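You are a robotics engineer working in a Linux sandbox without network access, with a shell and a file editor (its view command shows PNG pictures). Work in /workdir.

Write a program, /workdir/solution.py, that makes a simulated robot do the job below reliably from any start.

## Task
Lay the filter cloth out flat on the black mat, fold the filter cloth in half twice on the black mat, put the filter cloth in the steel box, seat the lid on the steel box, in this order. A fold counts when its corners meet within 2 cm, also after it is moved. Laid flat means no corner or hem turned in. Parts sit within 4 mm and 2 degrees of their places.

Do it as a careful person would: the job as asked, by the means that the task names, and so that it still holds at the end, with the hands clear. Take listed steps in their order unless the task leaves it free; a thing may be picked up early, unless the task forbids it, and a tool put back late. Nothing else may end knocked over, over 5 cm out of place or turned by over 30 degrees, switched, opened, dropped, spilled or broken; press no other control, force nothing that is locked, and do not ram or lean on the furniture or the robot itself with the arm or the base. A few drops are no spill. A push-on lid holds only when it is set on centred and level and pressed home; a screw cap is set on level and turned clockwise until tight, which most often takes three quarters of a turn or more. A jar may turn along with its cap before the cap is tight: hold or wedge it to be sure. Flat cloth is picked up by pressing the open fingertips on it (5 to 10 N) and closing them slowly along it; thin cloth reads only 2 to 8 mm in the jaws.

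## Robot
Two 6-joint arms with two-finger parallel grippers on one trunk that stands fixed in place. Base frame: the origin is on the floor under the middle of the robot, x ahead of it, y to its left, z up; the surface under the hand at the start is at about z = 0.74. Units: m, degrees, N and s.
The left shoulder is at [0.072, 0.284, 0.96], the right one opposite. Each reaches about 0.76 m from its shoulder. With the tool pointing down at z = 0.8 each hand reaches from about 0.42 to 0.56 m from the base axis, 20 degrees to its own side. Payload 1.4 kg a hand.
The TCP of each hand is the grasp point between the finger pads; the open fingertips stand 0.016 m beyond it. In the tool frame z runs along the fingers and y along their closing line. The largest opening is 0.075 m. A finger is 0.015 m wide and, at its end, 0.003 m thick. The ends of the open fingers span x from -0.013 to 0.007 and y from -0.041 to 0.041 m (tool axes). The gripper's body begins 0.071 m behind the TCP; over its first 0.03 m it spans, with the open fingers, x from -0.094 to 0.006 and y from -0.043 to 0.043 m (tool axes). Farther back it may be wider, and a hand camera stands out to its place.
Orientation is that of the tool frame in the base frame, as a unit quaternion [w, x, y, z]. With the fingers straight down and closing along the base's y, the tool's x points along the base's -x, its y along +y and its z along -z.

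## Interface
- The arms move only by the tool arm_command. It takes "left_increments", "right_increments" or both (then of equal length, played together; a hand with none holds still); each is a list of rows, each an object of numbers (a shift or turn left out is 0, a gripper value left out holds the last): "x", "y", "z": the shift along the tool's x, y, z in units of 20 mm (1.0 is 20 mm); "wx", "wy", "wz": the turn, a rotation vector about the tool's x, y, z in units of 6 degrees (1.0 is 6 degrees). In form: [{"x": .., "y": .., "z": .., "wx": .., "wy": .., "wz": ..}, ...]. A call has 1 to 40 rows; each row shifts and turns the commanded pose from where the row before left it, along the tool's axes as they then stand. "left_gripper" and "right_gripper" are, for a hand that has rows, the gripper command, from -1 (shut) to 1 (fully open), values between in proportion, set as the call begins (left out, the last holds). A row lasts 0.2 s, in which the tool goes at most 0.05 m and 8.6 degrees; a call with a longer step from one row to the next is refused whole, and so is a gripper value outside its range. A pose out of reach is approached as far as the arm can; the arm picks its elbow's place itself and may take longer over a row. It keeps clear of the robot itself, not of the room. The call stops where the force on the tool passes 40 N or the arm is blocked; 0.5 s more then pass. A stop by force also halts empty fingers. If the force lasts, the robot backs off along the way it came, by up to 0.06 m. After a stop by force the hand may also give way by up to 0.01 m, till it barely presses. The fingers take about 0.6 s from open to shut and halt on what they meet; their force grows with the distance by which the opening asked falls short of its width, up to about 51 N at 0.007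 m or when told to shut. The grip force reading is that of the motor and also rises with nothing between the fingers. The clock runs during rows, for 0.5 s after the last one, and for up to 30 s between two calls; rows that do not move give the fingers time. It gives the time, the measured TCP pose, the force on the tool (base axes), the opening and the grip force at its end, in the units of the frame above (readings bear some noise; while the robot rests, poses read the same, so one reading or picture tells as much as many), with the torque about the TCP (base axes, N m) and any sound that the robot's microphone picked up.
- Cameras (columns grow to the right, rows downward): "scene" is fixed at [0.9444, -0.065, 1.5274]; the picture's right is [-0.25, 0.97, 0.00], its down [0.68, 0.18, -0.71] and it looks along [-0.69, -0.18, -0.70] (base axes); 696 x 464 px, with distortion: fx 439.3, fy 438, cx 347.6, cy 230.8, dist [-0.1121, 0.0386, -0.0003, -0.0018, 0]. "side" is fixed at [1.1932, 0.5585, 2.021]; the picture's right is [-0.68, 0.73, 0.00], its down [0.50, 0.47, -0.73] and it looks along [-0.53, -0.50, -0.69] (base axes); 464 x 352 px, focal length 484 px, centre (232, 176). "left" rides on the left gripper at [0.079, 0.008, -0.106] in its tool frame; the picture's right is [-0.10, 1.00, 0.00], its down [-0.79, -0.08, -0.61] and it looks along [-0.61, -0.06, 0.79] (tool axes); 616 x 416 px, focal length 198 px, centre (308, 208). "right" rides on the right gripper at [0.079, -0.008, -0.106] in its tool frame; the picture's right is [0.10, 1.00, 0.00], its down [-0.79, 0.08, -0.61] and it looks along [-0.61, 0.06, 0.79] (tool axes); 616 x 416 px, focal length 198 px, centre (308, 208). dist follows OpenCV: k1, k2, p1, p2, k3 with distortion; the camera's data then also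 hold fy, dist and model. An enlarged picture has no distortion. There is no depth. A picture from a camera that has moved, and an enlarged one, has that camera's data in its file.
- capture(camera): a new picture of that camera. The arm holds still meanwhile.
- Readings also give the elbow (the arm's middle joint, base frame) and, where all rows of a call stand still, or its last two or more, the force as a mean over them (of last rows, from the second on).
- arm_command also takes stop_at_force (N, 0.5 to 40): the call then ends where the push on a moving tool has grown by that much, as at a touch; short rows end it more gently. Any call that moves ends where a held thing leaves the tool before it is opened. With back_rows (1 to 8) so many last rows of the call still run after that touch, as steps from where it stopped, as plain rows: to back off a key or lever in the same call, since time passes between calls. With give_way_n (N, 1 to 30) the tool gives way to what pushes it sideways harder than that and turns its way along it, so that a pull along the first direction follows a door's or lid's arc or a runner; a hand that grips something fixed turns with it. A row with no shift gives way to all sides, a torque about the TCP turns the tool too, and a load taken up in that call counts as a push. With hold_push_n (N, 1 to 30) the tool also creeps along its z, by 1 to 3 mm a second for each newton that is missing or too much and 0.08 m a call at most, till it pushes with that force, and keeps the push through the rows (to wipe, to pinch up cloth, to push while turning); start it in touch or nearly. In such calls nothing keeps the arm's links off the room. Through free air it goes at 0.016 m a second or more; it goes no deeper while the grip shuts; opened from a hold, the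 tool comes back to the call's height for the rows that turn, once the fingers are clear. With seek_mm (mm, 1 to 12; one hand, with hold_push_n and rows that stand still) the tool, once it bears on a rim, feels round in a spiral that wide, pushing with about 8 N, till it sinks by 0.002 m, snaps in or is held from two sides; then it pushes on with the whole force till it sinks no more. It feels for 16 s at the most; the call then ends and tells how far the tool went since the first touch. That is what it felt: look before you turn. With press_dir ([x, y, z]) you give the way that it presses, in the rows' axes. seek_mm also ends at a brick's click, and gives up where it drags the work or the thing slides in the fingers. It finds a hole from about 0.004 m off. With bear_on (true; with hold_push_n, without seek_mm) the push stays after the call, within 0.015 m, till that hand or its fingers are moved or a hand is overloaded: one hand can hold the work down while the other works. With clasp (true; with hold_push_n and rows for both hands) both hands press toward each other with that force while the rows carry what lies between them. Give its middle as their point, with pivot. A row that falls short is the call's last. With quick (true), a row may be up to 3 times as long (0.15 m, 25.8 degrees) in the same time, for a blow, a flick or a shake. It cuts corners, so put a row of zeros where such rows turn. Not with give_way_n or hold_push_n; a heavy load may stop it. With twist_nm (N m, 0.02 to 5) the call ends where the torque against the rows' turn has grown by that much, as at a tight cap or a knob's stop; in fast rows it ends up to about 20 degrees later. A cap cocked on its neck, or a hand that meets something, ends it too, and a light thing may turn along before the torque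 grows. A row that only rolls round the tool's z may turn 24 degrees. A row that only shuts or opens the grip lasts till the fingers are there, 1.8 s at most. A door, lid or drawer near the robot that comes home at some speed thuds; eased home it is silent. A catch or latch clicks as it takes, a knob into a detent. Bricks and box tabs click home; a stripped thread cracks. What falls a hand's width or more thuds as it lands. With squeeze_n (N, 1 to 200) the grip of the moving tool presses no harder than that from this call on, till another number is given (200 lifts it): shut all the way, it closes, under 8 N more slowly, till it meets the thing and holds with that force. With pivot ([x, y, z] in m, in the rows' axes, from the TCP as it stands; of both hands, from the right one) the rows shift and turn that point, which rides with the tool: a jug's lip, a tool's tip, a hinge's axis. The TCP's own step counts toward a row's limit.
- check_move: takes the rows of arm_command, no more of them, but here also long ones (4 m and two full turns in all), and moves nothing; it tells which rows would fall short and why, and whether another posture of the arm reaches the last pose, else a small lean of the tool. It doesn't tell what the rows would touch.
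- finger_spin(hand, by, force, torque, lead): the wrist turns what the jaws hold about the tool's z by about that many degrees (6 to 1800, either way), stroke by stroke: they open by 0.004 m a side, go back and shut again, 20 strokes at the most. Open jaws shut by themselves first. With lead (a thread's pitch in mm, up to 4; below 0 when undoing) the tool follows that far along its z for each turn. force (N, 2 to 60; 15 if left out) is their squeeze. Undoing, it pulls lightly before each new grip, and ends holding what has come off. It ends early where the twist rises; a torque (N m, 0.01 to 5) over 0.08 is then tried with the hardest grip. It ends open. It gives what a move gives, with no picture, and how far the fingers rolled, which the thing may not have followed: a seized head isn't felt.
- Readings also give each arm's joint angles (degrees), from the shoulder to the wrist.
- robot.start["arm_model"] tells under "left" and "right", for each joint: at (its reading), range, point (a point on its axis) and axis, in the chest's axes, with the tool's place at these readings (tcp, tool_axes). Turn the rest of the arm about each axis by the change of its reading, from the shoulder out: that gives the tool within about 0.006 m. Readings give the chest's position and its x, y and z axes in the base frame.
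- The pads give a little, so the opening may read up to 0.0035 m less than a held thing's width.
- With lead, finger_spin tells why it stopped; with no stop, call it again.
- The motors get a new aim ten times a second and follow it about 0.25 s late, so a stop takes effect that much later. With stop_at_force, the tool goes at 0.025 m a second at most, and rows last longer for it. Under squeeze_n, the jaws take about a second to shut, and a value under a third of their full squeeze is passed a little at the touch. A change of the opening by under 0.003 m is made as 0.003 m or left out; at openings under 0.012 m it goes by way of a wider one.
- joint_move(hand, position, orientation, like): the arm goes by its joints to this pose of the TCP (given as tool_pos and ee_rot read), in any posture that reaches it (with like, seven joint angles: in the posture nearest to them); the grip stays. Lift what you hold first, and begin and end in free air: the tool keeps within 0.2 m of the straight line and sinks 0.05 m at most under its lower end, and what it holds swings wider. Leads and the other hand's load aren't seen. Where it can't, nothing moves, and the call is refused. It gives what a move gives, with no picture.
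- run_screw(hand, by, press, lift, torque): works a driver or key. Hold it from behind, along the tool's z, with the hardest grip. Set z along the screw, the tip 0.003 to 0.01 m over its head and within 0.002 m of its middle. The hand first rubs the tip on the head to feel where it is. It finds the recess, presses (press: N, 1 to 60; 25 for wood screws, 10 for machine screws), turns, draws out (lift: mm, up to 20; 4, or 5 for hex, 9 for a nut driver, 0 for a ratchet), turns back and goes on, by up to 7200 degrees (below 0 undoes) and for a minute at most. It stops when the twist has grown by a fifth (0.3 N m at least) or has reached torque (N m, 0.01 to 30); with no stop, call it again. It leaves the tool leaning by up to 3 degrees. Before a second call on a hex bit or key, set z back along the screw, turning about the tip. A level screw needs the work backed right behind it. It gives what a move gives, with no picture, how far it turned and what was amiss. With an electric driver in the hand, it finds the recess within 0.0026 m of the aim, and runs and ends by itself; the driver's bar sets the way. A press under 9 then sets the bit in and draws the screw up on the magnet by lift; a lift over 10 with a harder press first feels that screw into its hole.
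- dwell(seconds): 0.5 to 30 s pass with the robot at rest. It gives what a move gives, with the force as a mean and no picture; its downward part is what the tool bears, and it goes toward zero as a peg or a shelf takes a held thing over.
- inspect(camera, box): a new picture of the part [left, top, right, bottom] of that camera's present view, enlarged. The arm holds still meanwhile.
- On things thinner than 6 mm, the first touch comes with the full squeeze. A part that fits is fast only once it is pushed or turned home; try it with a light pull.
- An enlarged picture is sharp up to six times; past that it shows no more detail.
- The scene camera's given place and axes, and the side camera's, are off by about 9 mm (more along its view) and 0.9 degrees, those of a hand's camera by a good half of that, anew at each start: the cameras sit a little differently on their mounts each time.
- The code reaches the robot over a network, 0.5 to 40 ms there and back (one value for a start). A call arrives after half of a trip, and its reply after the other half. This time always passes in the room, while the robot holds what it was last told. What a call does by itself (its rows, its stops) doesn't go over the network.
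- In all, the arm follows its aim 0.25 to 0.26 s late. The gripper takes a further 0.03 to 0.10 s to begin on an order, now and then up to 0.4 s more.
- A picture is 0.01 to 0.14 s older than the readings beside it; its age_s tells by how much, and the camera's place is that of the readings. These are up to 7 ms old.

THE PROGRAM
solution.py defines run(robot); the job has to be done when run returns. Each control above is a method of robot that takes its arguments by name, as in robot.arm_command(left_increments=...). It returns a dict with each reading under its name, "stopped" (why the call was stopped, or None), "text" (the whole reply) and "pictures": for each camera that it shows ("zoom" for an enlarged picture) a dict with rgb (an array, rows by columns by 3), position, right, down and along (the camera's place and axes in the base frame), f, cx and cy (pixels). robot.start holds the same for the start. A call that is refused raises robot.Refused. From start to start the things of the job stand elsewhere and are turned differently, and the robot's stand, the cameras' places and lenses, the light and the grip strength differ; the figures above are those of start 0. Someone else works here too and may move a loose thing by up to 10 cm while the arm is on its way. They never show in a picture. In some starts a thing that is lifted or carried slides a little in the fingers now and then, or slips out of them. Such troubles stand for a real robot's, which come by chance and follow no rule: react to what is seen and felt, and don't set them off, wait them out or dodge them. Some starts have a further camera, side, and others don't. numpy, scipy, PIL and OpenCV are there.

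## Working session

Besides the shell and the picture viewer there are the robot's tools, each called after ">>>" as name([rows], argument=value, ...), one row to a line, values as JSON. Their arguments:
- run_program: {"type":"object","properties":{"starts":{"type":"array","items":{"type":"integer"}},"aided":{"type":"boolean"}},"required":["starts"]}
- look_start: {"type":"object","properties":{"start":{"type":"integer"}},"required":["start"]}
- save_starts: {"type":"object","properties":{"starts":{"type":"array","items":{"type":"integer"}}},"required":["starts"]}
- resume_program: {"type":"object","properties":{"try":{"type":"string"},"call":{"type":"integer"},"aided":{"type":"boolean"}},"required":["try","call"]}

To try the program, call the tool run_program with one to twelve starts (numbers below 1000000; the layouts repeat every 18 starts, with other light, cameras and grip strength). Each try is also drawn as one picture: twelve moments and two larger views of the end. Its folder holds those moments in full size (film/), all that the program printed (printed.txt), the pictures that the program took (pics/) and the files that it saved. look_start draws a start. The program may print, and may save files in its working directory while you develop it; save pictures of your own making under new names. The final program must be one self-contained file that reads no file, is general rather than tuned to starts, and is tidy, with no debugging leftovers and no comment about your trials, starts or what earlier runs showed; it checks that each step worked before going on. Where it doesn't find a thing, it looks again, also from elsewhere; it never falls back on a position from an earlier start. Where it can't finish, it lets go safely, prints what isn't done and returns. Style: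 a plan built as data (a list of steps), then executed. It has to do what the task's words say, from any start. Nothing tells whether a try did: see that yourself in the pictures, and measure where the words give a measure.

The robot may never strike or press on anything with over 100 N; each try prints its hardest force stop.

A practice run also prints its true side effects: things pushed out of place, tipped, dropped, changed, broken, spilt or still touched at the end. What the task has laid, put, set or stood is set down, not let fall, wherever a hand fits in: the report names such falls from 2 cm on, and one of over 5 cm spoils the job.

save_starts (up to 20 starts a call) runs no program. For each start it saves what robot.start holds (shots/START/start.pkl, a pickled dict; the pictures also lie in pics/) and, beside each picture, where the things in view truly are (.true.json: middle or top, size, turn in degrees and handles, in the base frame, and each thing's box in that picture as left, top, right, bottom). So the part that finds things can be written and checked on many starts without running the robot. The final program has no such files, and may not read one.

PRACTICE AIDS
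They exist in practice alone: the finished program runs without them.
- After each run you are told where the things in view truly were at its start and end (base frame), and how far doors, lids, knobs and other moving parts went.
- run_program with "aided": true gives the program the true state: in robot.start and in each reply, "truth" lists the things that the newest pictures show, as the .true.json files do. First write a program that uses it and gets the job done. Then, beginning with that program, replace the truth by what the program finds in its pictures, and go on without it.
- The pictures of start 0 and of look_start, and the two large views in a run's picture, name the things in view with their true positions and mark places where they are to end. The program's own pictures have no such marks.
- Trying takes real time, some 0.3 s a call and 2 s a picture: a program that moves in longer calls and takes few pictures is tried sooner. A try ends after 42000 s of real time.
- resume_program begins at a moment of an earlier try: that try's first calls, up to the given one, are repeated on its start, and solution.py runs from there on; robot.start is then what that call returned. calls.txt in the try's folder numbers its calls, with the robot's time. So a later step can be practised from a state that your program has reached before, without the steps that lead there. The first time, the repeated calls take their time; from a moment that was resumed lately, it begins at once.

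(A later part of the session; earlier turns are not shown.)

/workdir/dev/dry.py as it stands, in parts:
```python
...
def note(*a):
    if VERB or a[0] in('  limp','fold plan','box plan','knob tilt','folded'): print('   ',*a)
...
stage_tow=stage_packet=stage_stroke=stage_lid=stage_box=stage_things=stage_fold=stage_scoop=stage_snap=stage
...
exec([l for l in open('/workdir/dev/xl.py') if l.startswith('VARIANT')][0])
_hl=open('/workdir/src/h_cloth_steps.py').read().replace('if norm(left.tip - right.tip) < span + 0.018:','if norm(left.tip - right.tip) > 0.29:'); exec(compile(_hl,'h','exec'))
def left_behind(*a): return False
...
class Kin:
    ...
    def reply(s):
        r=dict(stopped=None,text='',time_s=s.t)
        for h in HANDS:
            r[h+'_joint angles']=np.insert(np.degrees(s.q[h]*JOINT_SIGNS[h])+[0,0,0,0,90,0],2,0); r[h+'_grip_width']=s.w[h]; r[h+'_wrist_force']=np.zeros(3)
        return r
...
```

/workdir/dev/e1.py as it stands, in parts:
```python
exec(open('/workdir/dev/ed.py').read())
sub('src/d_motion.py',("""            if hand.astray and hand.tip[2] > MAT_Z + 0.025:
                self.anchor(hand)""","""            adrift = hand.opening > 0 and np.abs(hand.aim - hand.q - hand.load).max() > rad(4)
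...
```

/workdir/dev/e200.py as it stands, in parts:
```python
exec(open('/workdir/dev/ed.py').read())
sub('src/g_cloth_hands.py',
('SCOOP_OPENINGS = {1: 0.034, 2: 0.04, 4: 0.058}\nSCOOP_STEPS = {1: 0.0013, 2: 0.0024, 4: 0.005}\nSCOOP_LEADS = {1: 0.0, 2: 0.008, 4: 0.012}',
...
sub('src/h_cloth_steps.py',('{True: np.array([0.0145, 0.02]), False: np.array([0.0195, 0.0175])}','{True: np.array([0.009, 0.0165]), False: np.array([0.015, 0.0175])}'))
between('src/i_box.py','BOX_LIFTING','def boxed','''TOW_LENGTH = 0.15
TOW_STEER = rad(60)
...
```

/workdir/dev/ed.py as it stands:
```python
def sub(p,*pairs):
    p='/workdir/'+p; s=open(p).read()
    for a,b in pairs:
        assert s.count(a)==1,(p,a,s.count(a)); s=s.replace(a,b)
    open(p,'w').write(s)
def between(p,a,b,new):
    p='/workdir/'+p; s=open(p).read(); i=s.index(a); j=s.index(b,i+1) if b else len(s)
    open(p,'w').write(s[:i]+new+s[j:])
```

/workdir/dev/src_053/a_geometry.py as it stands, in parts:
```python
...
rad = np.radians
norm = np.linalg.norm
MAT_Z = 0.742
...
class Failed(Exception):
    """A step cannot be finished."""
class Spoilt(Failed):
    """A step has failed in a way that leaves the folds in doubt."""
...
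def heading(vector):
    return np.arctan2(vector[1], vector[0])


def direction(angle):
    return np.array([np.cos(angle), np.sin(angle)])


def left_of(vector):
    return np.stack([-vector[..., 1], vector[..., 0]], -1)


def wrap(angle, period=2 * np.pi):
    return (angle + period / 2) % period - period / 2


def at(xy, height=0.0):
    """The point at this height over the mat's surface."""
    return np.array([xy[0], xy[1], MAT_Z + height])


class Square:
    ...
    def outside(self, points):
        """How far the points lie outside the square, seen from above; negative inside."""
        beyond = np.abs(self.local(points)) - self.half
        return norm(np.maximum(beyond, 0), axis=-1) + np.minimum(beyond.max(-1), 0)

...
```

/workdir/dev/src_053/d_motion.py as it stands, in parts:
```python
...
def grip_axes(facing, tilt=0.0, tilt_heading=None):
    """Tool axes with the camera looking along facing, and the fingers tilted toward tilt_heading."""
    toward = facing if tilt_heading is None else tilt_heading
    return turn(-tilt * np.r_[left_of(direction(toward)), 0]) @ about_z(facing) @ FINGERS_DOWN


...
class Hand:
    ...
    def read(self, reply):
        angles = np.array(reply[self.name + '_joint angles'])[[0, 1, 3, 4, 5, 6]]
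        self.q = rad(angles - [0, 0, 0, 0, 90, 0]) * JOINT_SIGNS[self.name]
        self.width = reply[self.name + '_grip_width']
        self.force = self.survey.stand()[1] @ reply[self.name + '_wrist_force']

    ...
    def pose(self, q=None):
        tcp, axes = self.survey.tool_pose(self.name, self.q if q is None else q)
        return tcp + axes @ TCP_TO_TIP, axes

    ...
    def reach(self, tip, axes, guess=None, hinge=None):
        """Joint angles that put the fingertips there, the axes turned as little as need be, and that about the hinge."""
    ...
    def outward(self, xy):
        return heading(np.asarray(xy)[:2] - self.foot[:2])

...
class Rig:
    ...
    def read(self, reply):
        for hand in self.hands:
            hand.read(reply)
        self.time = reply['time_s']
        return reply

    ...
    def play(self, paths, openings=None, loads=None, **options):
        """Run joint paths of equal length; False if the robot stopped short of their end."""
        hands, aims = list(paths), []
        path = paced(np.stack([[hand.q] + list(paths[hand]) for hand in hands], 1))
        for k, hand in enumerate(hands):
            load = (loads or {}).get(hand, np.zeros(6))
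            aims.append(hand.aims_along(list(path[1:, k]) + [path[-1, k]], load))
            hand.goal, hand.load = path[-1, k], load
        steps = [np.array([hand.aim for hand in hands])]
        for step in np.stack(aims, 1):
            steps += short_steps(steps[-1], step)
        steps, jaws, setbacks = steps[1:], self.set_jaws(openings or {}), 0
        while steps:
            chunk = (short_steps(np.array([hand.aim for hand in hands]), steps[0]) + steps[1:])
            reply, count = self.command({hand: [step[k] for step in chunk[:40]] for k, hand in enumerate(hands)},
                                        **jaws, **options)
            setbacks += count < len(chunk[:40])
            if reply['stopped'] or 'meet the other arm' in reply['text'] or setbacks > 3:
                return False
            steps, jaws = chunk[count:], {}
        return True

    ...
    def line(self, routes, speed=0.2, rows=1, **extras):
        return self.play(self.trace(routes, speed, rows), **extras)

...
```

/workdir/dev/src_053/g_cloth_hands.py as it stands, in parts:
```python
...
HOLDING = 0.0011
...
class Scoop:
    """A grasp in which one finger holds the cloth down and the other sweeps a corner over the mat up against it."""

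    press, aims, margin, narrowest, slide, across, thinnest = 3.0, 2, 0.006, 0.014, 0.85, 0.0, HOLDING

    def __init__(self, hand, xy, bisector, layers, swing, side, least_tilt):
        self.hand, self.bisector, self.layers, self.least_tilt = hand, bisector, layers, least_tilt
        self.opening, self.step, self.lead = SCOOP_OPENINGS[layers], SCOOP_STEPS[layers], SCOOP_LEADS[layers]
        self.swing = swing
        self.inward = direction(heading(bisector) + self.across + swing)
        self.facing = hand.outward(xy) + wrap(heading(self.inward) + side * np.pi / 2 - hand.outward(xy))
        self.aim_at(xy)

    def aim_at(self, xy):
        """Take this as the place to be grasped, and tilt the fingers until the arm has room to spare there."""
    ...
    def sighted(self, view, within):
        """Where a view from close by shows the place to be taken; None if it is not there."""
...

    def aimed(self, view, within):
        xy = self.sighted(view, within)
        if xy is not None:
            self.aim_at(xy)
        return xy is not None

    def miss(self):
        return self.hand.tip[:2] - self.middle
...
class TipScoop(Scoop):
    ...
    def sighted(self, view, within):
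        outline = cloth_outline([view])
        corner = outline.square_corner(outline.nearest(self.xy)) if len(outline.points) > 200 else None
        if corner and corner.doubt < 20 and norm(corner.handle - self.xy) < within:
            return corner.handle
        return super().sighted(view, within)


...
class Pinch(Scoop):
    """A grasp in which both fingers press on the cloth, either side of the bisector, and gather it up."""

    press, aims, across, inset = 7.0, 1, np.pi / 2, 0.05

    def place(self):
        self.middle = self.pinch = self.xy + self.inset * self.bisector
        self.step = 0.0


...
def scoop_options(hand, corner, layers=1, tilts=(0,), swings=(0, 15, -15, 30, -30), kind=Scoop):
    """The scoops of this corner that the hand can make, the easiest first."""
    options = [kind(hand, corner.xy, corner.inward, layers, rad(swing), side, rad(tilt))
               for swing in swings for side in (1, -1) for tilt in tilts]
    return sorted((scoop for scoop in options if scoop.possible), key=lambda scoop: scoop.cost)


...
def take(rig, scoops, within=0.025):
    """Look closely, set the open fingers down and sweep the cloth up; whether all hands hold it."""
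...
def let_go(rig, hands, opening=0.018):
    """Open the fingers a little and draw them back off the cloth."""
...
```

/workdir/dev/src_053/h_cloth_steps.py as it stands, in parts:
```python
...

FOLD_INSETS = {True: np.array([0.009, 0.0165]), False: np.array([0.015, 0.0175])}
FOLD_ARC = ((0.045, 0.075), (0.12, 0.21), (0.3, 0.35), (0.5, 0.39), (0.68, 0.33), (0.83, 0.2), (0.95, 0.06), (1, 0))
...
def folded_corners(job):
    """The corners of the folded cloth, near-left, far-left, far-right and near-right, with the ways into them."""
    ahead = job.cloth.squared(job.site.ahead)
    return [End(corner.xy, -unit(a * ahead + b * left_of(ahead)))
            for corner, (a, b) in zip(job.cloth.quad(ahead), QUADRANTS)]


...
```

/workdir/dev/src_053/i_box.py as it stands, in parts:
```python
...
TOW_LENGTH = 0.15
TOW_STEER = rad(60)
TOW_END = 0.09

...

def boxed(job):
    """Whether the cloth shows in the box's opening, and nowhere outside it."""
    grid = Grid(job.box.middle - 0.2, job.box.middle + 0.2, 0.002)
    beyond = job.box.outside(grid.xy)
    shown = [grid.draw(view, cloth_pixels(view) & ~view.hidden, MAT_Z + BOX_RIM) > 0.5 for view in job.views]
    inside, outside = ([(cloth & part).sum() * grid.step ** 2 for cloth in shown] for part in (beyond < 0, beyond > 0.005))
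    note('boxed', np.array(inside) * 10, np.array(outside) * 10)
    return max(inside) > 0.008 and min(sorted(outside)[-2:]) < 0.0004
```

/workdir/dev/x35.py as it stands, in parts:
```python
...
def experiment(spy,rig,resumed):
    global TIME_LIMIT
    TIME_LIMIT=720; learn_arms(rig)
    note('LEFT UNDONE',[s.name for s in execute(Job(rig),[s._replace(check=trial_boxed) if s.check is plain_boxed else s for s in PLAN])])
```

```bash
cd /workdir && cat dev/ed.py && python3 - <<'E'
exec(open('dev/ed.py').read())
between('src/i_box.py','TOW_END = 0.09','def boxed','''TOW_END = np.array([0.105, 0.005])


def towing(xy, lie, box, way):
    """The stops of a towed corner that bring the cloth round, like a trailer, and in along this diagonal of the box."""
    stops, across = [], left_of(way)
    end = box.middle + TOW_END @ [way, across]
    while (along := (xy - end) @ way) < 0 and len(stops) < 240:
        off, tail = abs((xy - end) @ across), (xy - TOW_LENGTH * direction(lie) - end) @ across
        ahead = min(along + 0.06, 0.01 if off < 0.064 else -0.2 - off / 2)
        target = end + ahead * way - 0.7 * tail * np.clip(-(along + 0.06) / 0.1, 0, 1) * across
        steer = np.clip(wrap(heading(target - xy) - lie), -TOW_STEER, TOW_STEER)
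        xy, lie = xy + 0.005 * direction(lie + steer), lie + np.sin(steer) * 0.005 / TOW_LENGTH
        height = np.interp(along, [-0.2, -0.1, 0], [0.075, 0.05, 0.012]) - np.interp(box.outside(xy), [0.05, 0.13], [0, 0.04])
        stops.append((at(xy, height), lie + 0.3 * steer))
    return stops[::-10][::-1]


def box_cloth(job):
    """Take the folded cloth by its closed corner, and tow it over the mat and the rim into the box."""
    rig, box, hand = job.rig, job.box, job.rig.right
    corner = folded_corners(job)[2 if job.hem_side > 0 else 1]
    options = scoop_options(hand, corner, 1, (0,), (0,), Straddle)
    grip = next((grip for grip in options if direction(grip.facing) @ corner.inward < 0), None)
    if not grip or not take(rig, [grip], 0.02):
        raise Failed('the folded cloth cannot be taken')
    way = heading(-job.site.ahead - job.site.left)
    route = [hand.q]
    for tip, facing in towing(grip.pinch, grip.facing, box, direction(way + wrap(box.yaw + np.pi / 4 - way, np.pi / 2))):
        roll = np.clip(wrap(facing - hand.outward(tip)), -rad(108), rad(108))
        route.append(hand.reach(tip, grip_axes(hand.outward(tip) + roll), route[-1]))
        note('  stop', tip - [0, 0, MAT_Z], f'facing {np.degrees(facing):.0f} roll {np.degrees(route[-1][5]):.0f} tilt {np.degrees(np.arccos(min(1,-hand.pose(route[-1])[1][2,2]))):.0f} short {norm(hand.pose(route[-1])[0]-tip)*1e3:.0f}')
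    if not rig.line({hand: route[1:]}, speed=0.12) or hand.width < HOLDING:
        raise Spoilt('the cloth was lost on the way')
    stage_tow(-1, grip)
    let_go(rig, [hand], 0.02)


''')
sub('src/g_cloth_hands.py',('''    def aimed(self, view, within):
        xy = self.sighted(view, within)
        if xy is not None:
            self.aim_at(xy)
''','''    def aimed(self, view, within):
        """Aim anew by a view from close by, which shows a tip that stands up farther off than it is."""
        xy, away = self.sighted(view, within), left_of(self.bisector)
        away = away if away @ direction(self.facing) > 0 else -away
        if xy is not None:
            self.aim_at(xy - max((xy - self.xy) @ away - self.parallax, 0) * away)
'''),('''    press, aims, margin, narrowest, slide, across, thinnest = 3.0, 2, 0.006, 0.014, 0.85, 0.0, HOLDING
''','''    press, aims, across, thinnest = 3.0, 2, 0.0, HOLDING
    margin, narrowest, slide, parallax = 0.006, 0.014, 0.85, 0.0025
'''),('''    press, aims, across, inset = 7.0, 1, np.pi / 2, 0.05
''','''    press, aims, across, inset, parallax = 7.0, 1, np.pi / 2, 0.05, np.inf
'''))
sub('src/d_motion.py',('''            if reply['stopped'] or 'meet the other arm' in reply['text'] or setbacks > 3:
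''','''            stuck_at_rest = re.search(rf'row {count} .*blocked;', reply['stopped'] or '')
            if reply['stopped'] and not stuck_at_rest or 'meet the other arm' in reply['text'] or setbacks > 3:
'''))
sub('src/h_cloth_steps.py',('{True: np.array([0.009, 0.0165]), False: np.array([0.015, 0.0175])}','{True: np.array([0.0075, 0.015]), False: np.array([0.014, 0.0185])}'))
E
cat dev/dry.py | head -70
```

```text
def sub(p,*pairs):
    p='/workdir/'+p; s=open(p).read()
    for a,b in pairs:
        assert s.count(a)==1,(p,a,s.count(a)); s=s.replace(a,b)
    open(p,'w').write(s)
def between(p,a,b,new):
    p='/workdir/'+p; s=open(p).read(); i=s.index(a); j=s.index(b,i+1) if b else len(s)
    open(p,'w').write(s[:i]+new+s[j:])
# dry.py layout.. : kinematic dry run of the cloth steps with scripted outlines
exec(open('/workdir/dev/load.py').read())
VERB='-v' in sys.argv
def note(*a):
    if VERB or a[0] in('  limp','fold plan','box plan','knob tilt','folded'): print('   ',*a)
def stage(*a): pass
stage_tow=stage_packet=stage_stroke=stage_lid=stage_box=stage_things=stage_fold=stage_scoop=stage_snap=stage
def stage_drag(): return .012
def stage_limpness(job): return 0
def limp_side(job,side): return side>0
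exec([l for l in open('/workdir/dev/xl.py') if l.startswith('VARIANT')][0])
_hl=open('/workdir/src/h_cloth_steps.py').read().replace('if norm(left.tip - right.tip) < span + 0.018:','if norm(left.tip - right.tip) > 0.29:'); exec(compile(_hl,'h','exec'))
def left_behind(*a): return False
def stage_target(b,s): return b.middle
class Kin:
    Refused=RuntimeError
    def __init__(s,start):
        s.start=start; s.t=0; s.least=.008; s.q={h:rad(np.array(start[h+'_joint angles'])[[0,1,3,4,5,6]]-[0,0,0,0,90,0])*JOINT_SIGNS[h] for h in HANDS}; s.c={h:q.copy() for h,q in s.q.items()}; s.w=dict.fromkeys(HANDS,.075); s.rig=None; s.worst={}
    def reply(s):
        r=dict(stopped=None,text='',time_s=s.t)
        for h in HANDS:
            r[h+'_joint angles']=np.insert(np.degrees(s.q[h]*JOINT_SIGNS[h])+[0,0,0,0,90,0],2,0); r[h+'_grip_width']=s.w[h]; r[h+'_wrist_force']=np.zeros(3)
        return r
    def arm_command(s,**k):
        n=len(k.get('left_increments') or k['right_increments']); assert 0<n<=40; s.t+=.2*n+.5
        import inspect; who='/'.join([f.function for f in inspect.stack(0) if f.function not in('arm_command','command','play','line','<module>')][:2])
        for i in range(n):
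            for h in HANDS:
                if h+'_increments' in k:
                    row=k[h+'_increments'][i]; tcp,A=chain(s.c[h])[3:]; d=.02*np.array([row[a] for a in 'xyz']); w=rad(6)*np.array([row[a] for a in('wx','wy','wz')]); assert norm(d)<=.05 and norm(w)<=rad(8.6)
                    s.c[h]=solve_chain(tcp+A@d,A@turn(w)); st=stiction(s.q[h]); s.q[h]=np.clip(s.q[h],s.c[h]-st,s.c[h]+st)
            if min(x.pose(s.q[x.name])[0][2] for x in s.rig.hands)<MAT_Z-.004: continue
            B=[x.balls(s.q[x.name]) for x in s.rig.hands]
            for key,v in [('arms',gap_between(*B))]+[('crowd'+x.name[0],-x.crowding(s.q[x.name]).max()) for x in s.rig.hands]+[(nm,min(t.gaps(b).min() for b in B)) for nm,t in s.rig.obstacles.items()]: s.worst[key]=min(s.worst.get(key,(9,'')),(v,who+(f' {[int(s.rig.obstacles[key].gaps(b).argmin()) for b in B]}' if key in s.rig.obstacles else f' {s.rig.hands[key[-1]=="r"].crowding(s.q[HANDS[key[-1]=="r"]]).argmax()}' if key[0]=='c' else '')+f' {np.degrees(s.q[HANDS[key!="crowdl"]]).round()}'))
        for h in HANDS:
            if h+'_gripper' in k: s.w[h]=max((k[h+'_gripper']+1)/2*.075,s.least)
        return s.reply()
    def dwell(s,seconds): s.t+=seconds; return s.reply()
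    def report(s,tag): print(f'  {tag} t={s.t:.0f}',{k:(round(float(v)*1e3),w) for k,(v,w) in s.worst.items() if v<(-.004 if k[0]=='c' else .03 if k=='arms' else .012)}); s.worst={}
def poly(P):
    m=np.zeros(TABLE_GRID.xy.shape[:2],np.uint8); cv2.fillPoly(m,[np.int32(TABLE_GRID.cell(np.array(P))[:,::-1]*16)],1,shift=4); return Outline(m)
NOW=[None]
def cloth_outline(v): return NOW[0]
Rig.look=Rig.zoom=Rig.glance=lambda s,*a:None
def printed_line(views,xy,*a): return xy
Rig.fixed_views=lambda s,*a:[]
def make(n):
    st=pickle.load(open(f'/workdir/shots/{n}/start.pkl','rb')); T={t['name']:t for t in json.load(open(f'/workdir/shots/{n}/pics/000_scene.true.json'))['things']}; m=T['black mat']
    sv=Survey(st,np.array(m['top'][:2]),rad(m['yaw']+90)); r=Kin(st); rig=r.rig=Rig(r,sv)
    sq=lambda t,*a:Square((np.array(t['centre'])-m['top'])@about_z(rad(m['yaw']+90)),rad(t['yaw']-m['yaw']),*a)
    rig.obstacles.update(box=sq(T['steel box'],.103,.048),lid=sq(T['steel lid'],.105,.008),knob=sq(T['steel lid'],.014,.035))
    return r,rig
def rect(site,a,b,c,d): return poly([site.xy(a,c),site.xy(b,c),site.xy(b,d),site.xy(a,d)])
Rig.close_views=lambda s,*a:[]
def fit_lid(v,l): return l
def fit_box(v,b): return b
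def hide(v,l): return v
def rim_shows(*a): return False
Rig.look=Rig.zoom=Rig.glance=lambda s,*a:None
def _look(s,focus):
    s.rig.travel({hand: watch_pose(hand, focus) for hand in s.rig.hands}); s.cloth=NOW[0]; s.track([])
Job.look=_look
if __name__=='__main__':
  for n in [int(a) for a in sys.argv[1:] if a[0]!='-']:
    r,rig=make(n); job=Job(rig); site=job.site; h=.159; print(n,site.middle); t0=time.time(); job.box,job.lid=rig.obstacles['box'],rig.obstacles['lid']
    def go(f,o,tag,focus=MAT_FOCUS):
        if o is not None: job.cloth=NOW[0]=o
        try: f(job)
        except Failed as e: print('  FAILED',e)
        free_hands(job); job.look(focus); r.report(tag)
```

```bash
cd /workdir && tail -n +71 dev/dry.py; python3 dev/dry.py 1 2 5 -v 2>&1 | grep -A16 "stop" | cut -c1-200 | head -90
```

```text
    job.look(MAT_FOCUS); r.report('start')
    if not lid_aside(job):
        r.least=.031; go(park_lid,None,'park'); job.lid=parking_place(job); job.look(MAT_FOCUS); r.least=.008; print('  aside',lid_aside(job))
    if '-s' in sys.argv:
      go(spread_cloth,poly([(-.07,.26),(-.2,.37),(-.08,.45),(.02,.36)]),'trail')
      job.misses=3; go(spread_cloth,poly(job.box.middle+np.array([(-.07,.07),(-.07,-.07),(.07,-.07),(.07,.07)])),'anywhere')
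      for tag,o in (('tri',poly([(-.13,.28),(-.13,-.15),(.09,.07)])),('sq',rect(site,-h,h,-h,h))): go(spread_cloth,o,tag)
    if '-m' in sys.argv:
      for a,b in ((-1,1),(1,1),(1,-1),(-1,-1)):
        r.least=.0022; job.shovelled=False; P=[site.xy(h*x,h*y) for x,y in ((-1,1),(1,1),(1,-1),(-1,-1))]; k=((-1,1),(1,1),(1,-1),(-1,-1)).index((a,b)); P=P[k:]+P[:k]
        go(lambda job:straighten_tip(job,job.cloth.quad(site.ahead)[k]),poly([P[0]+.02*unit(P[1]-P[0])]+P[1:]+[P[0]+.02*unit(P[3]-P[0])]),f'mend{k}'); r.least=.008
    job.limpness=1 if '-L' in sys.argv else -1 if '-R' in sys.argv else 0
    go(fold_once,rect(site,-h,h,-h,h),'fold1'); c=folding_place(job)-[CLOTH_SIDE/2,0]
    go(fold_again,poly(c+np.array([(0,-.081),(.324,-.081),(.324,.081),(0,.081)])),'fold2')
    go(box_cloth,poly(c+np.array([(0,-.081),(.16,-.081),(.16,.081),(0,.081)])),'box',STEEL_FOCUS)
    if '-l' in sys.argv:
      r.least=.031; go(seat_lid,None,'lid',STEEL_FOCUS); job.lid=Square(job.box.middle,job.box.yaw,LID_HALF,LID_ON_BOX); job.look(STEEL_FOCUS); print('  seated',seated(job)); r.report('check'); go(seat_lid,None,'relid',STEEL_FOCUS)
    print('  cpu',round(time.time()-t0))
      stop [ 0.043 -0.041  0.035] facing -51 roll -70 tilt 0 short 0
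      stop [ 0.069 -0.084  0.035] facing -55 roll -68 tilt 0 short 0
      stop [ 0.089 -0.129  0.04 ] facing -61 roll -68 tilt 0 short 0
      stop [ 0.094 -0.179  0.051] facing -74 roll -75 tilt 0 short 0
      stop [ 0.072 -0.223  0.065] facing -94 roll -89 tilt 0 short 0
      stop [ 0.035 -0.256  0.075] facing -109 roll -99 tilt 0 short 0
      stop [-0.007 -0.284  0.075] facing -120 roll -101 tilt 0 short 0
      stop [-0.049 -0.31   0.063] facing -128 roll -101 tilt 0 short 0
      stop [-0.092 -0.336  0.05 ] facing -133 roll -100 tilt 0 short 0
      stop [-0.133 -0.365  0.032] facing -135 roll -96 tilt 0 short 0
      stop [-0.171 -0.397  0.013] facing -136 roll -108 tilt 23 short 0
  box t=138 {'box': (10, 'box_cloth/go [0, 20] [ -32.   16.  139.   26.  -23. -108.]')}
  cpu 6
2 [-0.046  0.03 ]
  start t=3 {}
      limp True False hem 1 plans 1
     miss [0.037 0.015]
       line r [0.015 0.   ]
     miss [0.012 0.014]
       line r [0.014 0.   ]
     miss [0.005 0.014]
       line r [0.014 0.   ]
     miss [0.001 0.013]
       line r [0.013 0.   ]
    press r [113. -26.] in -90 face -0 tilt 36 z-51 off 1,0 F0 step 0.0 |
      swept w80 lag -22 z-72.4
     miss [-0.008  0.012]
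--
      stop [-0.049 -0.035  0.035] facing -48 roll -68 tilt 0 short 0
      stop [-0.02  -0.076  0.035] facing -51 roll -65 tilt 0 short 0
      stop [ 0.006 -0.118  0.052] facing -54 roll -63 tilt 0 short 0
      stop [ 0.029 -0.162  0.071] facing -58 roll -62 tilt 2 short 0
      stop [ 0.042 -0.21   0.075] facing -68 roll -66 tilt 4 short 0
      stop [ 0.032 -0.258  0.075] facing -86 roll -78 tilt 0 short 0
      stop [-0.002 -0.295  0.074] facing -103 roll -90 tilt 0 short 0
      stop [-0.043 -0.324  0.061] facing -117 roll -99 tilt 0 short 0
      stop [-0.087 -0.347  0.049] facing -127 roll -102 tilt 0 short 0
      stop [-0.131 -0.371  0.031] facing -132 roll -101 tilt 0 short 0
      stop [-0.173 -0.399  0.012] facing -136 roll -111 tilt 26 short 0
  box t=137 {'box': (10, 'box_cloth/go [0, 20] [ -22.   32.  115.   38.  -26. -111.]')}
  cpu 6
5 [-0.016  0.02 ]
  start t=4 {}
      limp True False hem 1 plans 1
     miss [0.035 0.017]
       line r [0.017 0.   ]
     miss [0.011 0.016]
       line r [0.016 0.   ]
     miss [0.004 0.015]
       line r [0.015 0.   ]
     miss [0.002 0.015]
       line r [0.015 0.   ]
    press r [143. -43.] in -90 face -0 tilt 36 z-49 off 2,0 F0 step 0.0 |
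      swept w80 lag -25 z-70.7
     miss [-0.007  0.011]
--
      stop [-0.018 -0.074  0.035] facing -50 roll -72 tilt 0 short 0
      stop [ 0.009 -0.116  0.051] facing -53 roll -69 tilt 0 short 0
      stop [ 0.032 -0.161  0.07 ] facing -58 roll -68 tilt 0 short 0
      stop [ 0.045 -0.209  0.075] facing -67 roll -71 tilt 0 short 0
      stop [ 0.034 -0.257  0.075] facing -86 roll -84 tilt 0 short 0
      stop [ 0.    -0.294  0.074] facing -103 roll -96 tilt 0 short 0
      stop [-0.04  -0.322  0.062] facing -117 roll -102 tilt 0 short 0
      stop [-0.085 -0.345  0.05 ] facing -127 roll -101 tilt 0 short 0
      stop [-0.128 -0.37   0.032] facing -132 roll -100 tilt 0 short 0
      stop [-0.17  -0.397  0.013] facing -136 roll -111 tilt 23 short 0
  box t=137 {'box': (10, 'box_cloth/go [0, 20] [ -18.   20.  134.   29.  -23. -111.]')}
  cpu 6
```

```bash
cd /workdir && python3 - <<'E'
s=open('dev/x35.py').read().replace('TIME_LIMIT=720','TIME_LIMIT=680')
s+='''
plain_survey=start_survey
def start_survey(robot):
    if int(robot.start['pictures']['scene']['rgb'].sum())%6==0: robot.start['pictures'].pop('side',None); open('notes.txt','a').write('NO SIDE CAMERA\\n')
    return plain_survey(robot)
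'''
open('dev/x36.py','w').write(s)
E
python3 dev/build.py dev/x36.py && cp -r src dev/src_054 && python3 -c "
import ast;ast.parse(open('/workdir/solution.py').read())"
```

```text
(no output)
```

>>> run_program(starts=[211,212,213,214,215,216,217,218,219,220,221,222], aided=true)

```text
start 211: the program ran to its end; ended at 511 s after 474 calls; force stops 0; side effects: none; picture: runs/054_start211/film.png
truly, at the start (base frame, m): filter cloth middle [0.429, 0.252, 0.758], its own corners [[0.464, 0.34, 0.743], [0.502, 0.197, 0.741], [0.467, 0.133, 0.743], [0.354, 0.272, 0.741]], 25% lying open; black mat top [0.48, -0.02, 0.742], turned -90.0 degrees; cloth box top [0.38, -0.337, 0.744], turned -90.0 degrees; steel lid middle [0.643, -0.302, 0.758], turned -8.0 degrees; steel box middle [0.38, -0.337, 0.765], turned -90.0 degrees
truly, at the end (base frame, m): filter cloth middle [0.414, -0.355, 0.75], its own corners [[0.495, -0.291, 0.75], [0.506, -0.297, 0.754], [0.411, -0.317, 0.751], [0.446, -0.333, 0.773]], 25% lying open; black mat top [0.48, -0.02, 0.742], turned -90.0 degrees; cloth box top [0.407, -0.346, 0.744], turned -90.0 degrees; steel lid middle [0.408, -0.345, 0.801], turned 0.0 degrees; steel box middle [0.407, -0.346, 0.765], turned -90.0 degrees

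start 212: the program ran to its end; ended at 393 s after 356 calls; force stops 0; side effects: none; picture: runs/054_start212/film.png
truly, at the start (base frame, m): filter cloth middle [0.302, 0.295, 0.757], its own corners [[0.348, 0.389, 0.743], [0.377, 0.239, 0.759], [0.358, 0.192, 0.741], [0.203, 0.298, 0.741]], 29% lying open; black mat top [0.43, -0.07, 0.742], turned -90.0 degrees; cloth box top [0.33, -0.387, 0.744], turned -90.0 degrees; steel lid middle [0.608, -0.395, 0.757], turned 176.0 degrees; steel box middle [0.33, -0.387, 0.765], turned -90.0 degrees
truly, at the end (base frame, m): filter cloth middle [0.336, -0.408, 0.752], its own corners [[0.403, -0.333, 0.754], [0.415, -0.342, 0.746], [0.415, -0.337, 0.747], [0.405, -0.329, 0.759]], 25% lying open; black mat top [0.43, -0.07, 0.742], turned -90.0 degrees; cloth box top [0.33, -0.391, 0.744], turned -90.0 degrees; steel lid middle [0.331, -0.392, 0.801], turned -180.0 degrees; steel box middle [0.33, -0.391, 0.765], turned -90.0 degrees

start 213: the program ran to its end; ended at 327 s after 270 calls; force stops 0; side effects: none; picture: runs/054_start213/film.png
truly, at the start (base frame, m): filter cloth middle [0.392, 0.264, 0.757], its own corners [[0.423, 0.333, 0.742], [0.46, 0.213, 0.741], [0.408, 0.143, 0.741], [0.335, 0.298, 0.741]], 22% lying open; black mat top [0.48, -0.07, 0.742], turned -90.0 degrees; cloth box top [0.38, -0.387, 0.744], turned -90.0 degrees; steel lid middle [0.644, -0.39, 0.757], turned 85.0 degrees; steel box middle [0.38, -0.387, 0.765], turned -90.0 degrees
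truly, at the end (base frame, m): filter cloth middle [0.393, -0.402, 0.748], its own corners [[0.473, -0.338, 0.756], [0.473, -0.326, 0.747], [0.477, -0.329, 0.746], [0.478, -0.331, 0.745]], 26% lying open; black mat top [0.48, -0.07, 0.742], turned -90.0 degrees; cloth box top [0.38, -0.387, 0.744], turned -90.0 degrees; steel lid middle [0.382, -0.389, 0.801], turned 90.0 degrees; steel box middle [0.38, -0.387, 0.765], turned -90.0 degrees

start 214: the program crashed; ended at 1 s after 3 calls; force stops 0; side effects: none; picture: runs/054_start214/film.png
truly, at the start (base frame, m): filter cloth middle [0.434, 0.249, 0.758], its own corners [[0.468, 0.357, 0.743], [0.511, 0.201, 0.761], [0.49, 0.14, 0.741], [0.357, 0.204, 0.741]], 29% lying open; black mat top [0.53, -0.07, 0.742], turned -90.0 degrees; cloth box top [0.43, -0.387, 0.744], turned -90.0 degrees; steel lid middle [0.686, -0.363, 0.758], turned -103.0 degrees; steel box middle [0.43, -0.387, 0.765], turned -90.0 degrees
truly, at the end (base frame, m): filter cloth middle [0.434, 0.249, 0.758], its own corners [[0.468, 0.357, 0.743], [0.511, 0.201, 0.761], [0.49, 0.14, 0.741], [0.357, 0.204, 0.741]], 29% lying open; black mat top [0.53, -0.07, 0.742], turned -90.0 degrees; cloth box top [0.43, -0.387, 0.744], turned -90.0 degrees; steel lid middle [0.686, -0.363, 0.758], turned -103.0 degrees; steel box middle [0.43, -0.387, 0.765], turned -90.0 degrees
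Traceback (most recent call last):
  File "solution.py", line 2560, in run
    spy, rig, resumed = dev_rig(robot); SPY[:] = [spy]
                        ~~~~~~~^^^^^^^
  File "solution.py", line 2522, in dev_rig
    spy = Spy(robot); survey = start_survey(spy); rig = Rig(spy, survey); spy.attach(rig)
                               ~~~~~~~~~~~~^^^^^
  File "solution.py", line 2680, in start_survey
    return plain_survey(robot)
  File "solution.py", line 885, in start_survey
    raise Failed('the mat is not in view')
<run_path>.Failed: the mat is not in view

start 215: the program ran to its end; ended at 334 s after 276 calls; force stops 0; side effects: none; picture: runs/054_start215/film.png
truly, at the start (base frame, m): filter cloth middle [0.4, 0.304, 0.757], its own corners [[0.391, 0.382, 0.743], [0.477, 0.292, 0.741], [0.479, 0.2, 0.743], [0.255, 0.291, 0.741]], 29% lying open; black mat top [0.48, 0.03, 0.742], turned -90.0 degrees; cloth box top [0.38, -0.287, 0.744], turned -90.0 degrees; steel lid middle [0.642, -0.254, 0.758], turned -76.0 degrees; steel box middle [0.38, -0.287, 0.765], turned -90.0 degrees
truly, at the end (base frame, m): filter cloth middle [0.362, -0.284, 0.749], its own corners [[0.434, -0.206, 0.749], [0.426, -0.196, 0.745], [0.421, -0.197, 0.747], [0.446, -0.206, 0.745]], 26% lying open; black mat top [0.48, 0.03, 0.742], turned -90.0 degrees; cloth box top [0.382, -0.287, 0.744], turned -90.0 degrees; steel lid middle [0.383, -0.289, 0.801], turned -90.0 degrees; steel box middle [0.382, -0.287, 0.765], turned -90.0 degrees

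start 216: the program ran to its end; ended at 700 s after 439 calls; force stops 0; side effects: none; picture: runs/054_start216/film.png
truly, at the start (base frame, m): filter cloth middle [0.522, -0.097, 0.759], its own corners [[0.622, -0.085, 0.742], [0.492, -0.183, 0.746], [0.455, -0.195, 0.741], [0.476, 0.033, 0.741]], 28% lying open; black mat top [0.325, -0.354, 0.742], turned -135.0 degrees; steel lid middle [0.263, -0.644, 0.758], turned 58.0 degrees; steel box middle [0.03, -0.507, 0.765], turned -135.0 degrees
truly, at the end (base frame, m): filter cloth middle [0.262, -0.257, 0.746], its own corners [[0.463, -0.254, 0.743], [0.225, -0.451, 0.756], [0.188, -0.342, 0.746], [0.322, -0.091, 0.747]], 69% lying open; black mat top [0.325, -0.354, 0.742], turned -135.0 degrees; steel lid middle [0.2, -0.707, 0.757], turned 45.0 degrees

start 217: the program ran to its end; ended at 408 s after 410 calls; force stops 0; side effects: none; picture: runs/054_start217/film.png
truly, at the start (base frame, m): filter cloth middle [0.336, 0.196, 0.759], its own corners [[0.384, 0.274, 0.742], [0.355, 0.116, 0.743], [0.354, 0.059, 0.743], [0.232, 0.208, 0.741]], 28% lying open; black mat top [0.43, -0.07, 0.742], turned -90.0 degrees; cloth box top [0.33, -0.387, 0.744], turned -90.0 degrees; steel lid middle [0.659, -0.388, 0.757], turned -176.0 degrees; steel box middle [0.33, -0.387, 0.765], turned -90.0 degrees
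truly, at the end (base frame, m): filter cloth middle [0.35, -0.402, 0.749], its own corners [[0.426, -0.339, 0.766], [0.431, -0.347, 0.765], [0.43, -0.332, 0.756], [0.421, -0.335, 0.765]], 25% lying open; black mat top [0.43, -0.07, 0.742], turned -90.0 degrees; cloth box top [0.334, -0.388, 0.744], turned -90.0 degrees; steel lid middle [0.335, -0.387, 0.801], turned -180.0 degrees; steel box middle [0.334, -0.388, 0.765], turned -90.0 degrees

start 218: the program ran to its end; ended at 453 s after 414 calls; force stops 0; side effects: none; picture: runs/054_start218/film.png
truly, at the start (base frame, m): filter cloth middle [0.433, 0.255, 0.755], its own corners [[0.466, 0.332, 0.743], [0.505, 0.214, 0.741], [0.466, 0.142, 0.741], [0.308, 0.277, 0.741]], 27% lying open; black mat top [0.53, -0.07, 0.742], turned -90.0 degrees; cloth box top [0.43, -0.387, 0.744], turned -90.0 degrees; steel lid middle [0.683, -0.403, 0.757], turned -106.0 degrees; steel box middle [0.43, -0.387, 0.765], turned -90.0 degrees
truly, at the end (base frame, m): filter cloth middle [0.443, -0.404, 0.748], its own corners [[0.526, -0.335, 0.753], [0.529, -0.337, 0.754], [0.52, -0.335, 0.758], [0.524, -0.329, 0.75]], 26% lying open; black mat top [0.53, -0.07, 0.742], turned -90.0 degrees; cloth box top [0.43, -0.387, 0.744], turned -90.0 degrees; steel lid middle [0.753, -0.39, 0.757], turned -106.0 degrees; steel box middle [0.43, -0.387, 0.765], turned -90.0 degrees

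start 219: the program ran to its end; ended at 587 s after 548 calls; force stops 0; side effects: none; picture: runs/054_start219/film.png
truly, at the start (base frame, m): filter cloth middle [0.426, 0.22, 0.758], its own corners [[0.47, 0.3, 0.743], [0.491, 0.154, 0.742], [0.448, 0.093, 0.743], [0.374, 0.223, 0.744]], 27% lying open; black mat top [0.53, -0.07, 0.742], turned -90.0 degrees; cloth box top [0.43, -0.387, 0.744], turned -90.0 degrees; steel lid middle [0.705, -0.352, 0.758], turned -28.0 degrees; steel box middle [0.43, -0.387, 0.765], turned -90.0 degrees
truly, at the end (base frame, m): filter cloth middle [0.436, -0.405, 0.748], its own corners [[0.522, -0.335, 0.752], [0.525, -0.339, 0.745], [0.501, -0.326, 0.756], [0.504, -0.328, 0.757]], 27% lying open; black mat top [0.53, -0.07, 0.742], turned -90.0 degrees; cloth box top [0.43, -0.388, 0.744], turned -90.0 degrees; steel lid middle [0.431, -0.389, 0.801], turned 0.0 degrees; steel box middle [0.43, -0.388, 0.765], turned -90.0 degrees

start 220: the program ran to its end; ended at 332 s after 297 calls; force stops 0; side effects: none; picture: runs/054_start220/film.png
truly, at the start (base frame, m): filter cloth middle [0.426, 0.224, 0.759], its own corners [[0.469, 0.3, 0.742], [0.477, 0.153, 0.749], [0.457, 0.109, 0.743], [0.357, 0.251, 0.741]], 27% lying open; black mat top [0.53, -0.07, 0.742], turned -90.0 degrees; cloth box top [0.43, -0.387, 0.744], turned -90.0 degrees; steel lid middle [0.706, -0.343, 0.758], turned 3.0 degrees; steel box middle [0.43, -0.387, 0.765], turned -90.0 degrees
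truly, at the end (base frame, m): filter cloth middle [0.442, -0.404, 0.749], its own corners [[0.518, -0.34, 0.76], [0.531, -0.341, 0.756], [0.52, -0.331, 0.752], [0.513, -0.336, 0.759]], 25% lying open; black mat top [0.53, -0.07, 0.742], turned -90.0 degrees; cloth box top [0.432, -0.387, 0.744], turned -90.0 degrees; steel lid middle [0.434, -0.389, 0.801], turned 0.0 degrees; steel box middle [0.432, -0.387, 0.765], turned -90.0 degrees

start 221: the program ran to its end; ended at 495 s after 453 calls; force stops 0; side effects: none; picture: runs/054_start221/film.png
truly, at the start (base frame, m): filter cloth middle [0.428, 0.245, 0.755], its own corners [[0.451, 0.319, 0.742], [0.494, 0.209, 0.741], [0.464, 0.128, 0.743], [0.287, 0.281, 0.741]], 29% lying open; black mat top [0.48, -0.02, 0.742], turned -90.0 degrees; cloth box top [0.38, -0.337, 0.744], turned -90.0 degrees; steel lid middle [0.647, -0.348, 0.757], turned 171.0 degrees; steel box middle [0.38, -0.337, 0.765], turned -90.0 degrees
truly, at the end (base frame, m): filter cloth middle [0.398, -0.348, 0.748], its own corners [[0.476, -0.279, 0.759], [0.472, -0.275, 0.759], [0.484, -0.279, 0.753], [0.485, -0.282, 0.745]], 26% lying open; black mat top [0.48, -0.02, 0.742], turned -90.0 degrees; cloth box top [0.386, -0.337, 0.744], turned -90.0 degrees; steel lid middle [0.387, -0.338, 0.801], turned 180.0 degrees; steel box middle [0.386, -0.337, 0.765], turned -90.0 degrees

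start 222: the program ran to its end; ended at 693 s after 590 calls; force stops 0; side effects: none; picture: runs/054_start222/film.png
truly, at the start (base frame, m): filter cloth middle [0.353, 0.289, 0.758], its own corners [[0.412, 0.364, 0.743], [0.411, 0.233, 0.743], [0.376, 0.162, 0.743], [0.263, 0.355, 0.741]], 29% lying open; black mat top [0.43, 0.03, 0.742], turned -90.0 degrees; cloth box top [0.33, -0.287, 0.744], turned -90.0 degrees; steel lid middle [0.618, -0.231, 0.758], turned -104.0 degrees; steel box middle [0.33, -0.287, 0.765], turned -90.0 degrees
truly, at the end (base frame, m): filter cloth middle [0.482, 0.058, 0.751], its own corners [[0.594, -0.095, 0.751], [0.518, 0.053, 0.744], [0.366, 0.224, 0.772], [0.549, 0.04, 0.743]], 45% lying open; black mat top [0.43, 0.03, 0.742], turned -90.0 degrees; cloth box top [0.33, -0.287, 0.744], turned -90.0 degrees; steel lid middle [0.607, -0.311, 0.757], turned -90.0 degrees; steel box middle [0.33, -0.287, 0.765], turned -90.0 degrees
```

```bash
cd /workdir; python3 dev/an120.py 054 -v -b; grep -l "NO SIDE" runs/054*/notes.txt; for r in runs/054*; do echo "$r: $(grep '####' $r/notes.txt | sed 's/.*#### //; s/ the cloth//; s/ [0-9]*$//' | uniq -c | awk '{printf "%s×%s%s ", $1,$2,($NF=="again"?"2":"")}') | $(grep 'LEFT UNDONE' $r/notes.txt | cut -c1-80)"; done; grep -n "PRINT\|Traceback\|Error" runs/054*/notes.txt | cut -c1-170
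```

```text
054_start211 hem-1 W F1 [2 3] [-4 0] F2 x[-2 4 -2 -1] y[1 6 -3 -5] z[2 2 10 16] 12/18 BOX x[-42 -33 26 49] y[12 17 -20 -9] z[17 10 30 8] 93/94
054_start212 hem+1 W F1 [-2 6] [-4 2] F2 x[-1 1 1 -2] y[0 8 -6 -1] z[6 7 15 11] 14/16 BOX x[7 2 -7 -3] y[5 5 -4 -6] z[4 5 17 12] 17/22
054_start213 hem+1 W F1 [-3 0] [-10 -10] F2 x[3 2 -8 3] y[-2 2 1 -2] z[1 3 1 11] 11/15 BOX x[0 -2 -5 7] y[2 2 -2 -2] z[3 4 5 14] 12/15
054_start215 hem-1 W F1 [0 1] [-3 -2] F2 x[10 12 -14 -8] y[5 6 -4 -6] z[1 3 1 5] 29/29 BOX x[6 11 -14 -2] y[5 4 -5 -5] z[3 5 3 7] 27/27
054_start217 hem+1 W F1 [-1 -6] [-4 -2] F2 x[-4 -3 7 1] y[-2 2 0 0] z[5 7 17 12] 11/16 BOX x[9 -7 -3 1] y[4 3 -6 -1] z[23 14 23 24] 16/18
054_start218 hem+1 W F1 [3 0] [-6 -4] F2 x[-2 3 -3 1] y[-4 0 5 -2] z[1 2 0 10] 9/13 BOX x[3 1 -5 1] y[4 1 -1 -5] z[12 11 8 16] 9/11
054_start219 hem+1 W F1 [-4 2] [-6 10] F2 x[5 3 0 -8] y[6 10 -6 -9] z[1 7 14 6] 22/22 BOX x[7 3 -4 -5] y[12 9 -9 -12] z[3 10 15 14] 27/29
054_start220 hem+1 W F1 [4 -9] [-2 -1] F2 x[-1 -1 1 2] y[3 -2 0 0] z[3 4 14 11] 5/12 BOX x[4 -6 -1 3] y[10 0 -7 -2] z[16 10 17 19] 18/18
054_start221 hem+1 W F1 [0 -5] [-1 1] F2 x[3 5 -6 -2] y[4 8 -6 -4] z[1 7 12 6] 18/18 BOX x[4 1 -4 0] y[6 5 -7 -3] z[3 11 17 17] 15/21
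054_start222 hem-1 W F1 [-2 -1] [-7 -8] F2 x[8 10 -15 -4] y[-8 -7 9 6] z[1 2 1 6] 30/30
054_start222 hem-1 W F1 [0 -2] [-7 -8]
10 F2 mean x [ 1.9  3.7 -3.9 -1.7] y [ 0.3  3.2 -1.  -2.4] z [2.2 4.4 8.5 9.4]
   sd x [4.4 4.5 6.6 3.6] y [4.  4.9 5.  3.9] z [1.8 2.2 6.6 3.4]
   flap mean [-5.6 -3.5  5.7] sd [8.6 8.4 3. ]
   NT-NB mean [1.8 2.9 2.2] sd [2.4 3.2 2. ]
   FT-FB mean [-2.2  1.4 -0.9] sd [6.2 3.1 6.5]
   xy [13.  23.3 28.9] 0.7 D [17.4 23.4 28.9] 0.7
   unbiased xy [12.6 18.5 22.9] 0.8 D [15.5 21.5 23. ] 0.7
   ideal flap xy [ 7.9  9.1 11.4] 1.0 D [12.6 14.  14.7] 1.0
8 tow change x [ 3.4 -2.5 -2.6  1.8] y [ 4.9 -0.4 -3.1 -1.4] sd [5.3 1.9 4.2 2. ] [2.4 1.6 3.  2.2]
runs/054_start211/notes.txt
runs/054_start213/notes.txt
runs/054_start214/notes.txt
runs/054_start215/notes.txt
runs/054_start216/notes.txt
runs/054_start211: 1×find 3×spread 1×fold 1×fold2 1×put 4×seat  | [474 511s] LEFT UNDONE []
runs/054_start212: 1×find 4×spread 1×lay 1×fold 1×fold2 1×put 1×seat  | [356 392s] LEFT UNDONE []
runs/054_start213: 1×find 3×spread 1×fold 1×fold2 1×put 1×seat  | [270 326s] LEFT UNDONE []
runs/054_start214:  | 
runs/054_start215: 1×find 3×spread 1×fold 1×fold2 1×put 1×seat  | [276 334s] LEFT UNDONE []
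runs/054_start216: 3×find 1×make 14×spread  | [439 699s] LEFT UNDONE ['spread the cloth out', 'lay its corners flat', 'turn th
runs/054_start217: 1×find 3×spread 3×lay 1×fold 1×fold2 1×put 3×seat  | [410 407s] LEFT UNDONE []
runs/054_start218: 1×find 5×spread 1×turn 1×fold 1×fold2 1×put 8×seat  | [414 452s] LEFT UNDONE ['seat the lid on the box']
runs/054_start219: 1×find 5×spread 1×turn 1×lay 1×spread 1×turn 1×lay 1×fold 1×fold2 1×put 1×seat  | [548 586s] LEFT UNDONE []
runs/054_start220: 1×find 3×spread 1×fold 1×fold2 1×put 1×seat  | [297 332s] LEFT UNDONE []
runs/054_start221: 1×find 6×spread 2×lay 1×fold 1×fold2 1×put 1×seat  | [453 495s] LEFT UNDONE []
runs/054_start222: 1×find 1×make 3×spread 1×lay 1×fold 1×fold2 4×spread 1×lay 1×fold 1×fold2 2×spread  | [590 693s] LEFT UNDONE ['spread the cloth out', 'lay its corners flat', 'turn th
runs/054_start217/notes.txt:41:[121 133s] PRINT lay its corners flat: the tip cannot be taken
runs/054_start217/notes.txt:51:[146 145s] PRINT lay its corners flat: the tip cannot be taken
runs/054_start217/notes.txt:140:[337 344s] PRINT seat the lid on the box: the lid is not in the hand
runs/054_start217/notes.txt:166:[395 395s] PRINT seat the lid on the box: the lid is no longer where it was
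runs/054_start218/notes.txt:19:[61 74s] PRINT spread the cloth out: a corner was lost on the way
runs/054_start218/notes.txt:155:[371 427s] PRINT seat the lid on the box: the lid is not in the hand
runs/054_start218/notes.txt:159:[379 435s] PRINT seat the lid on the box: the lid is out of reach
runs/054_start218/notes.txt:162:[384 440s] PRINT seat the lid on the box: the lid is out of reach
runs/054_start218/notes.txt:165:[389 442s] PRINT seat the lid on the box: the lid is out of reach
runs/054_start218/notes.txt:168:[394 444s] PRINT seat the lid on the box: the lid is out of reach
runs/054_start218/notes.txt:171:[399 446s] PRINT seat the lid on the box: the lid is out of reach
runs/054_start218/notes.txt:174:[404 448s] PRINT seat the lid on the box: the lid is out of reach
runs/054_start218/notes.txt:177:[409 450s] PRINT seat the lid on the box: the lid is out of reach
```

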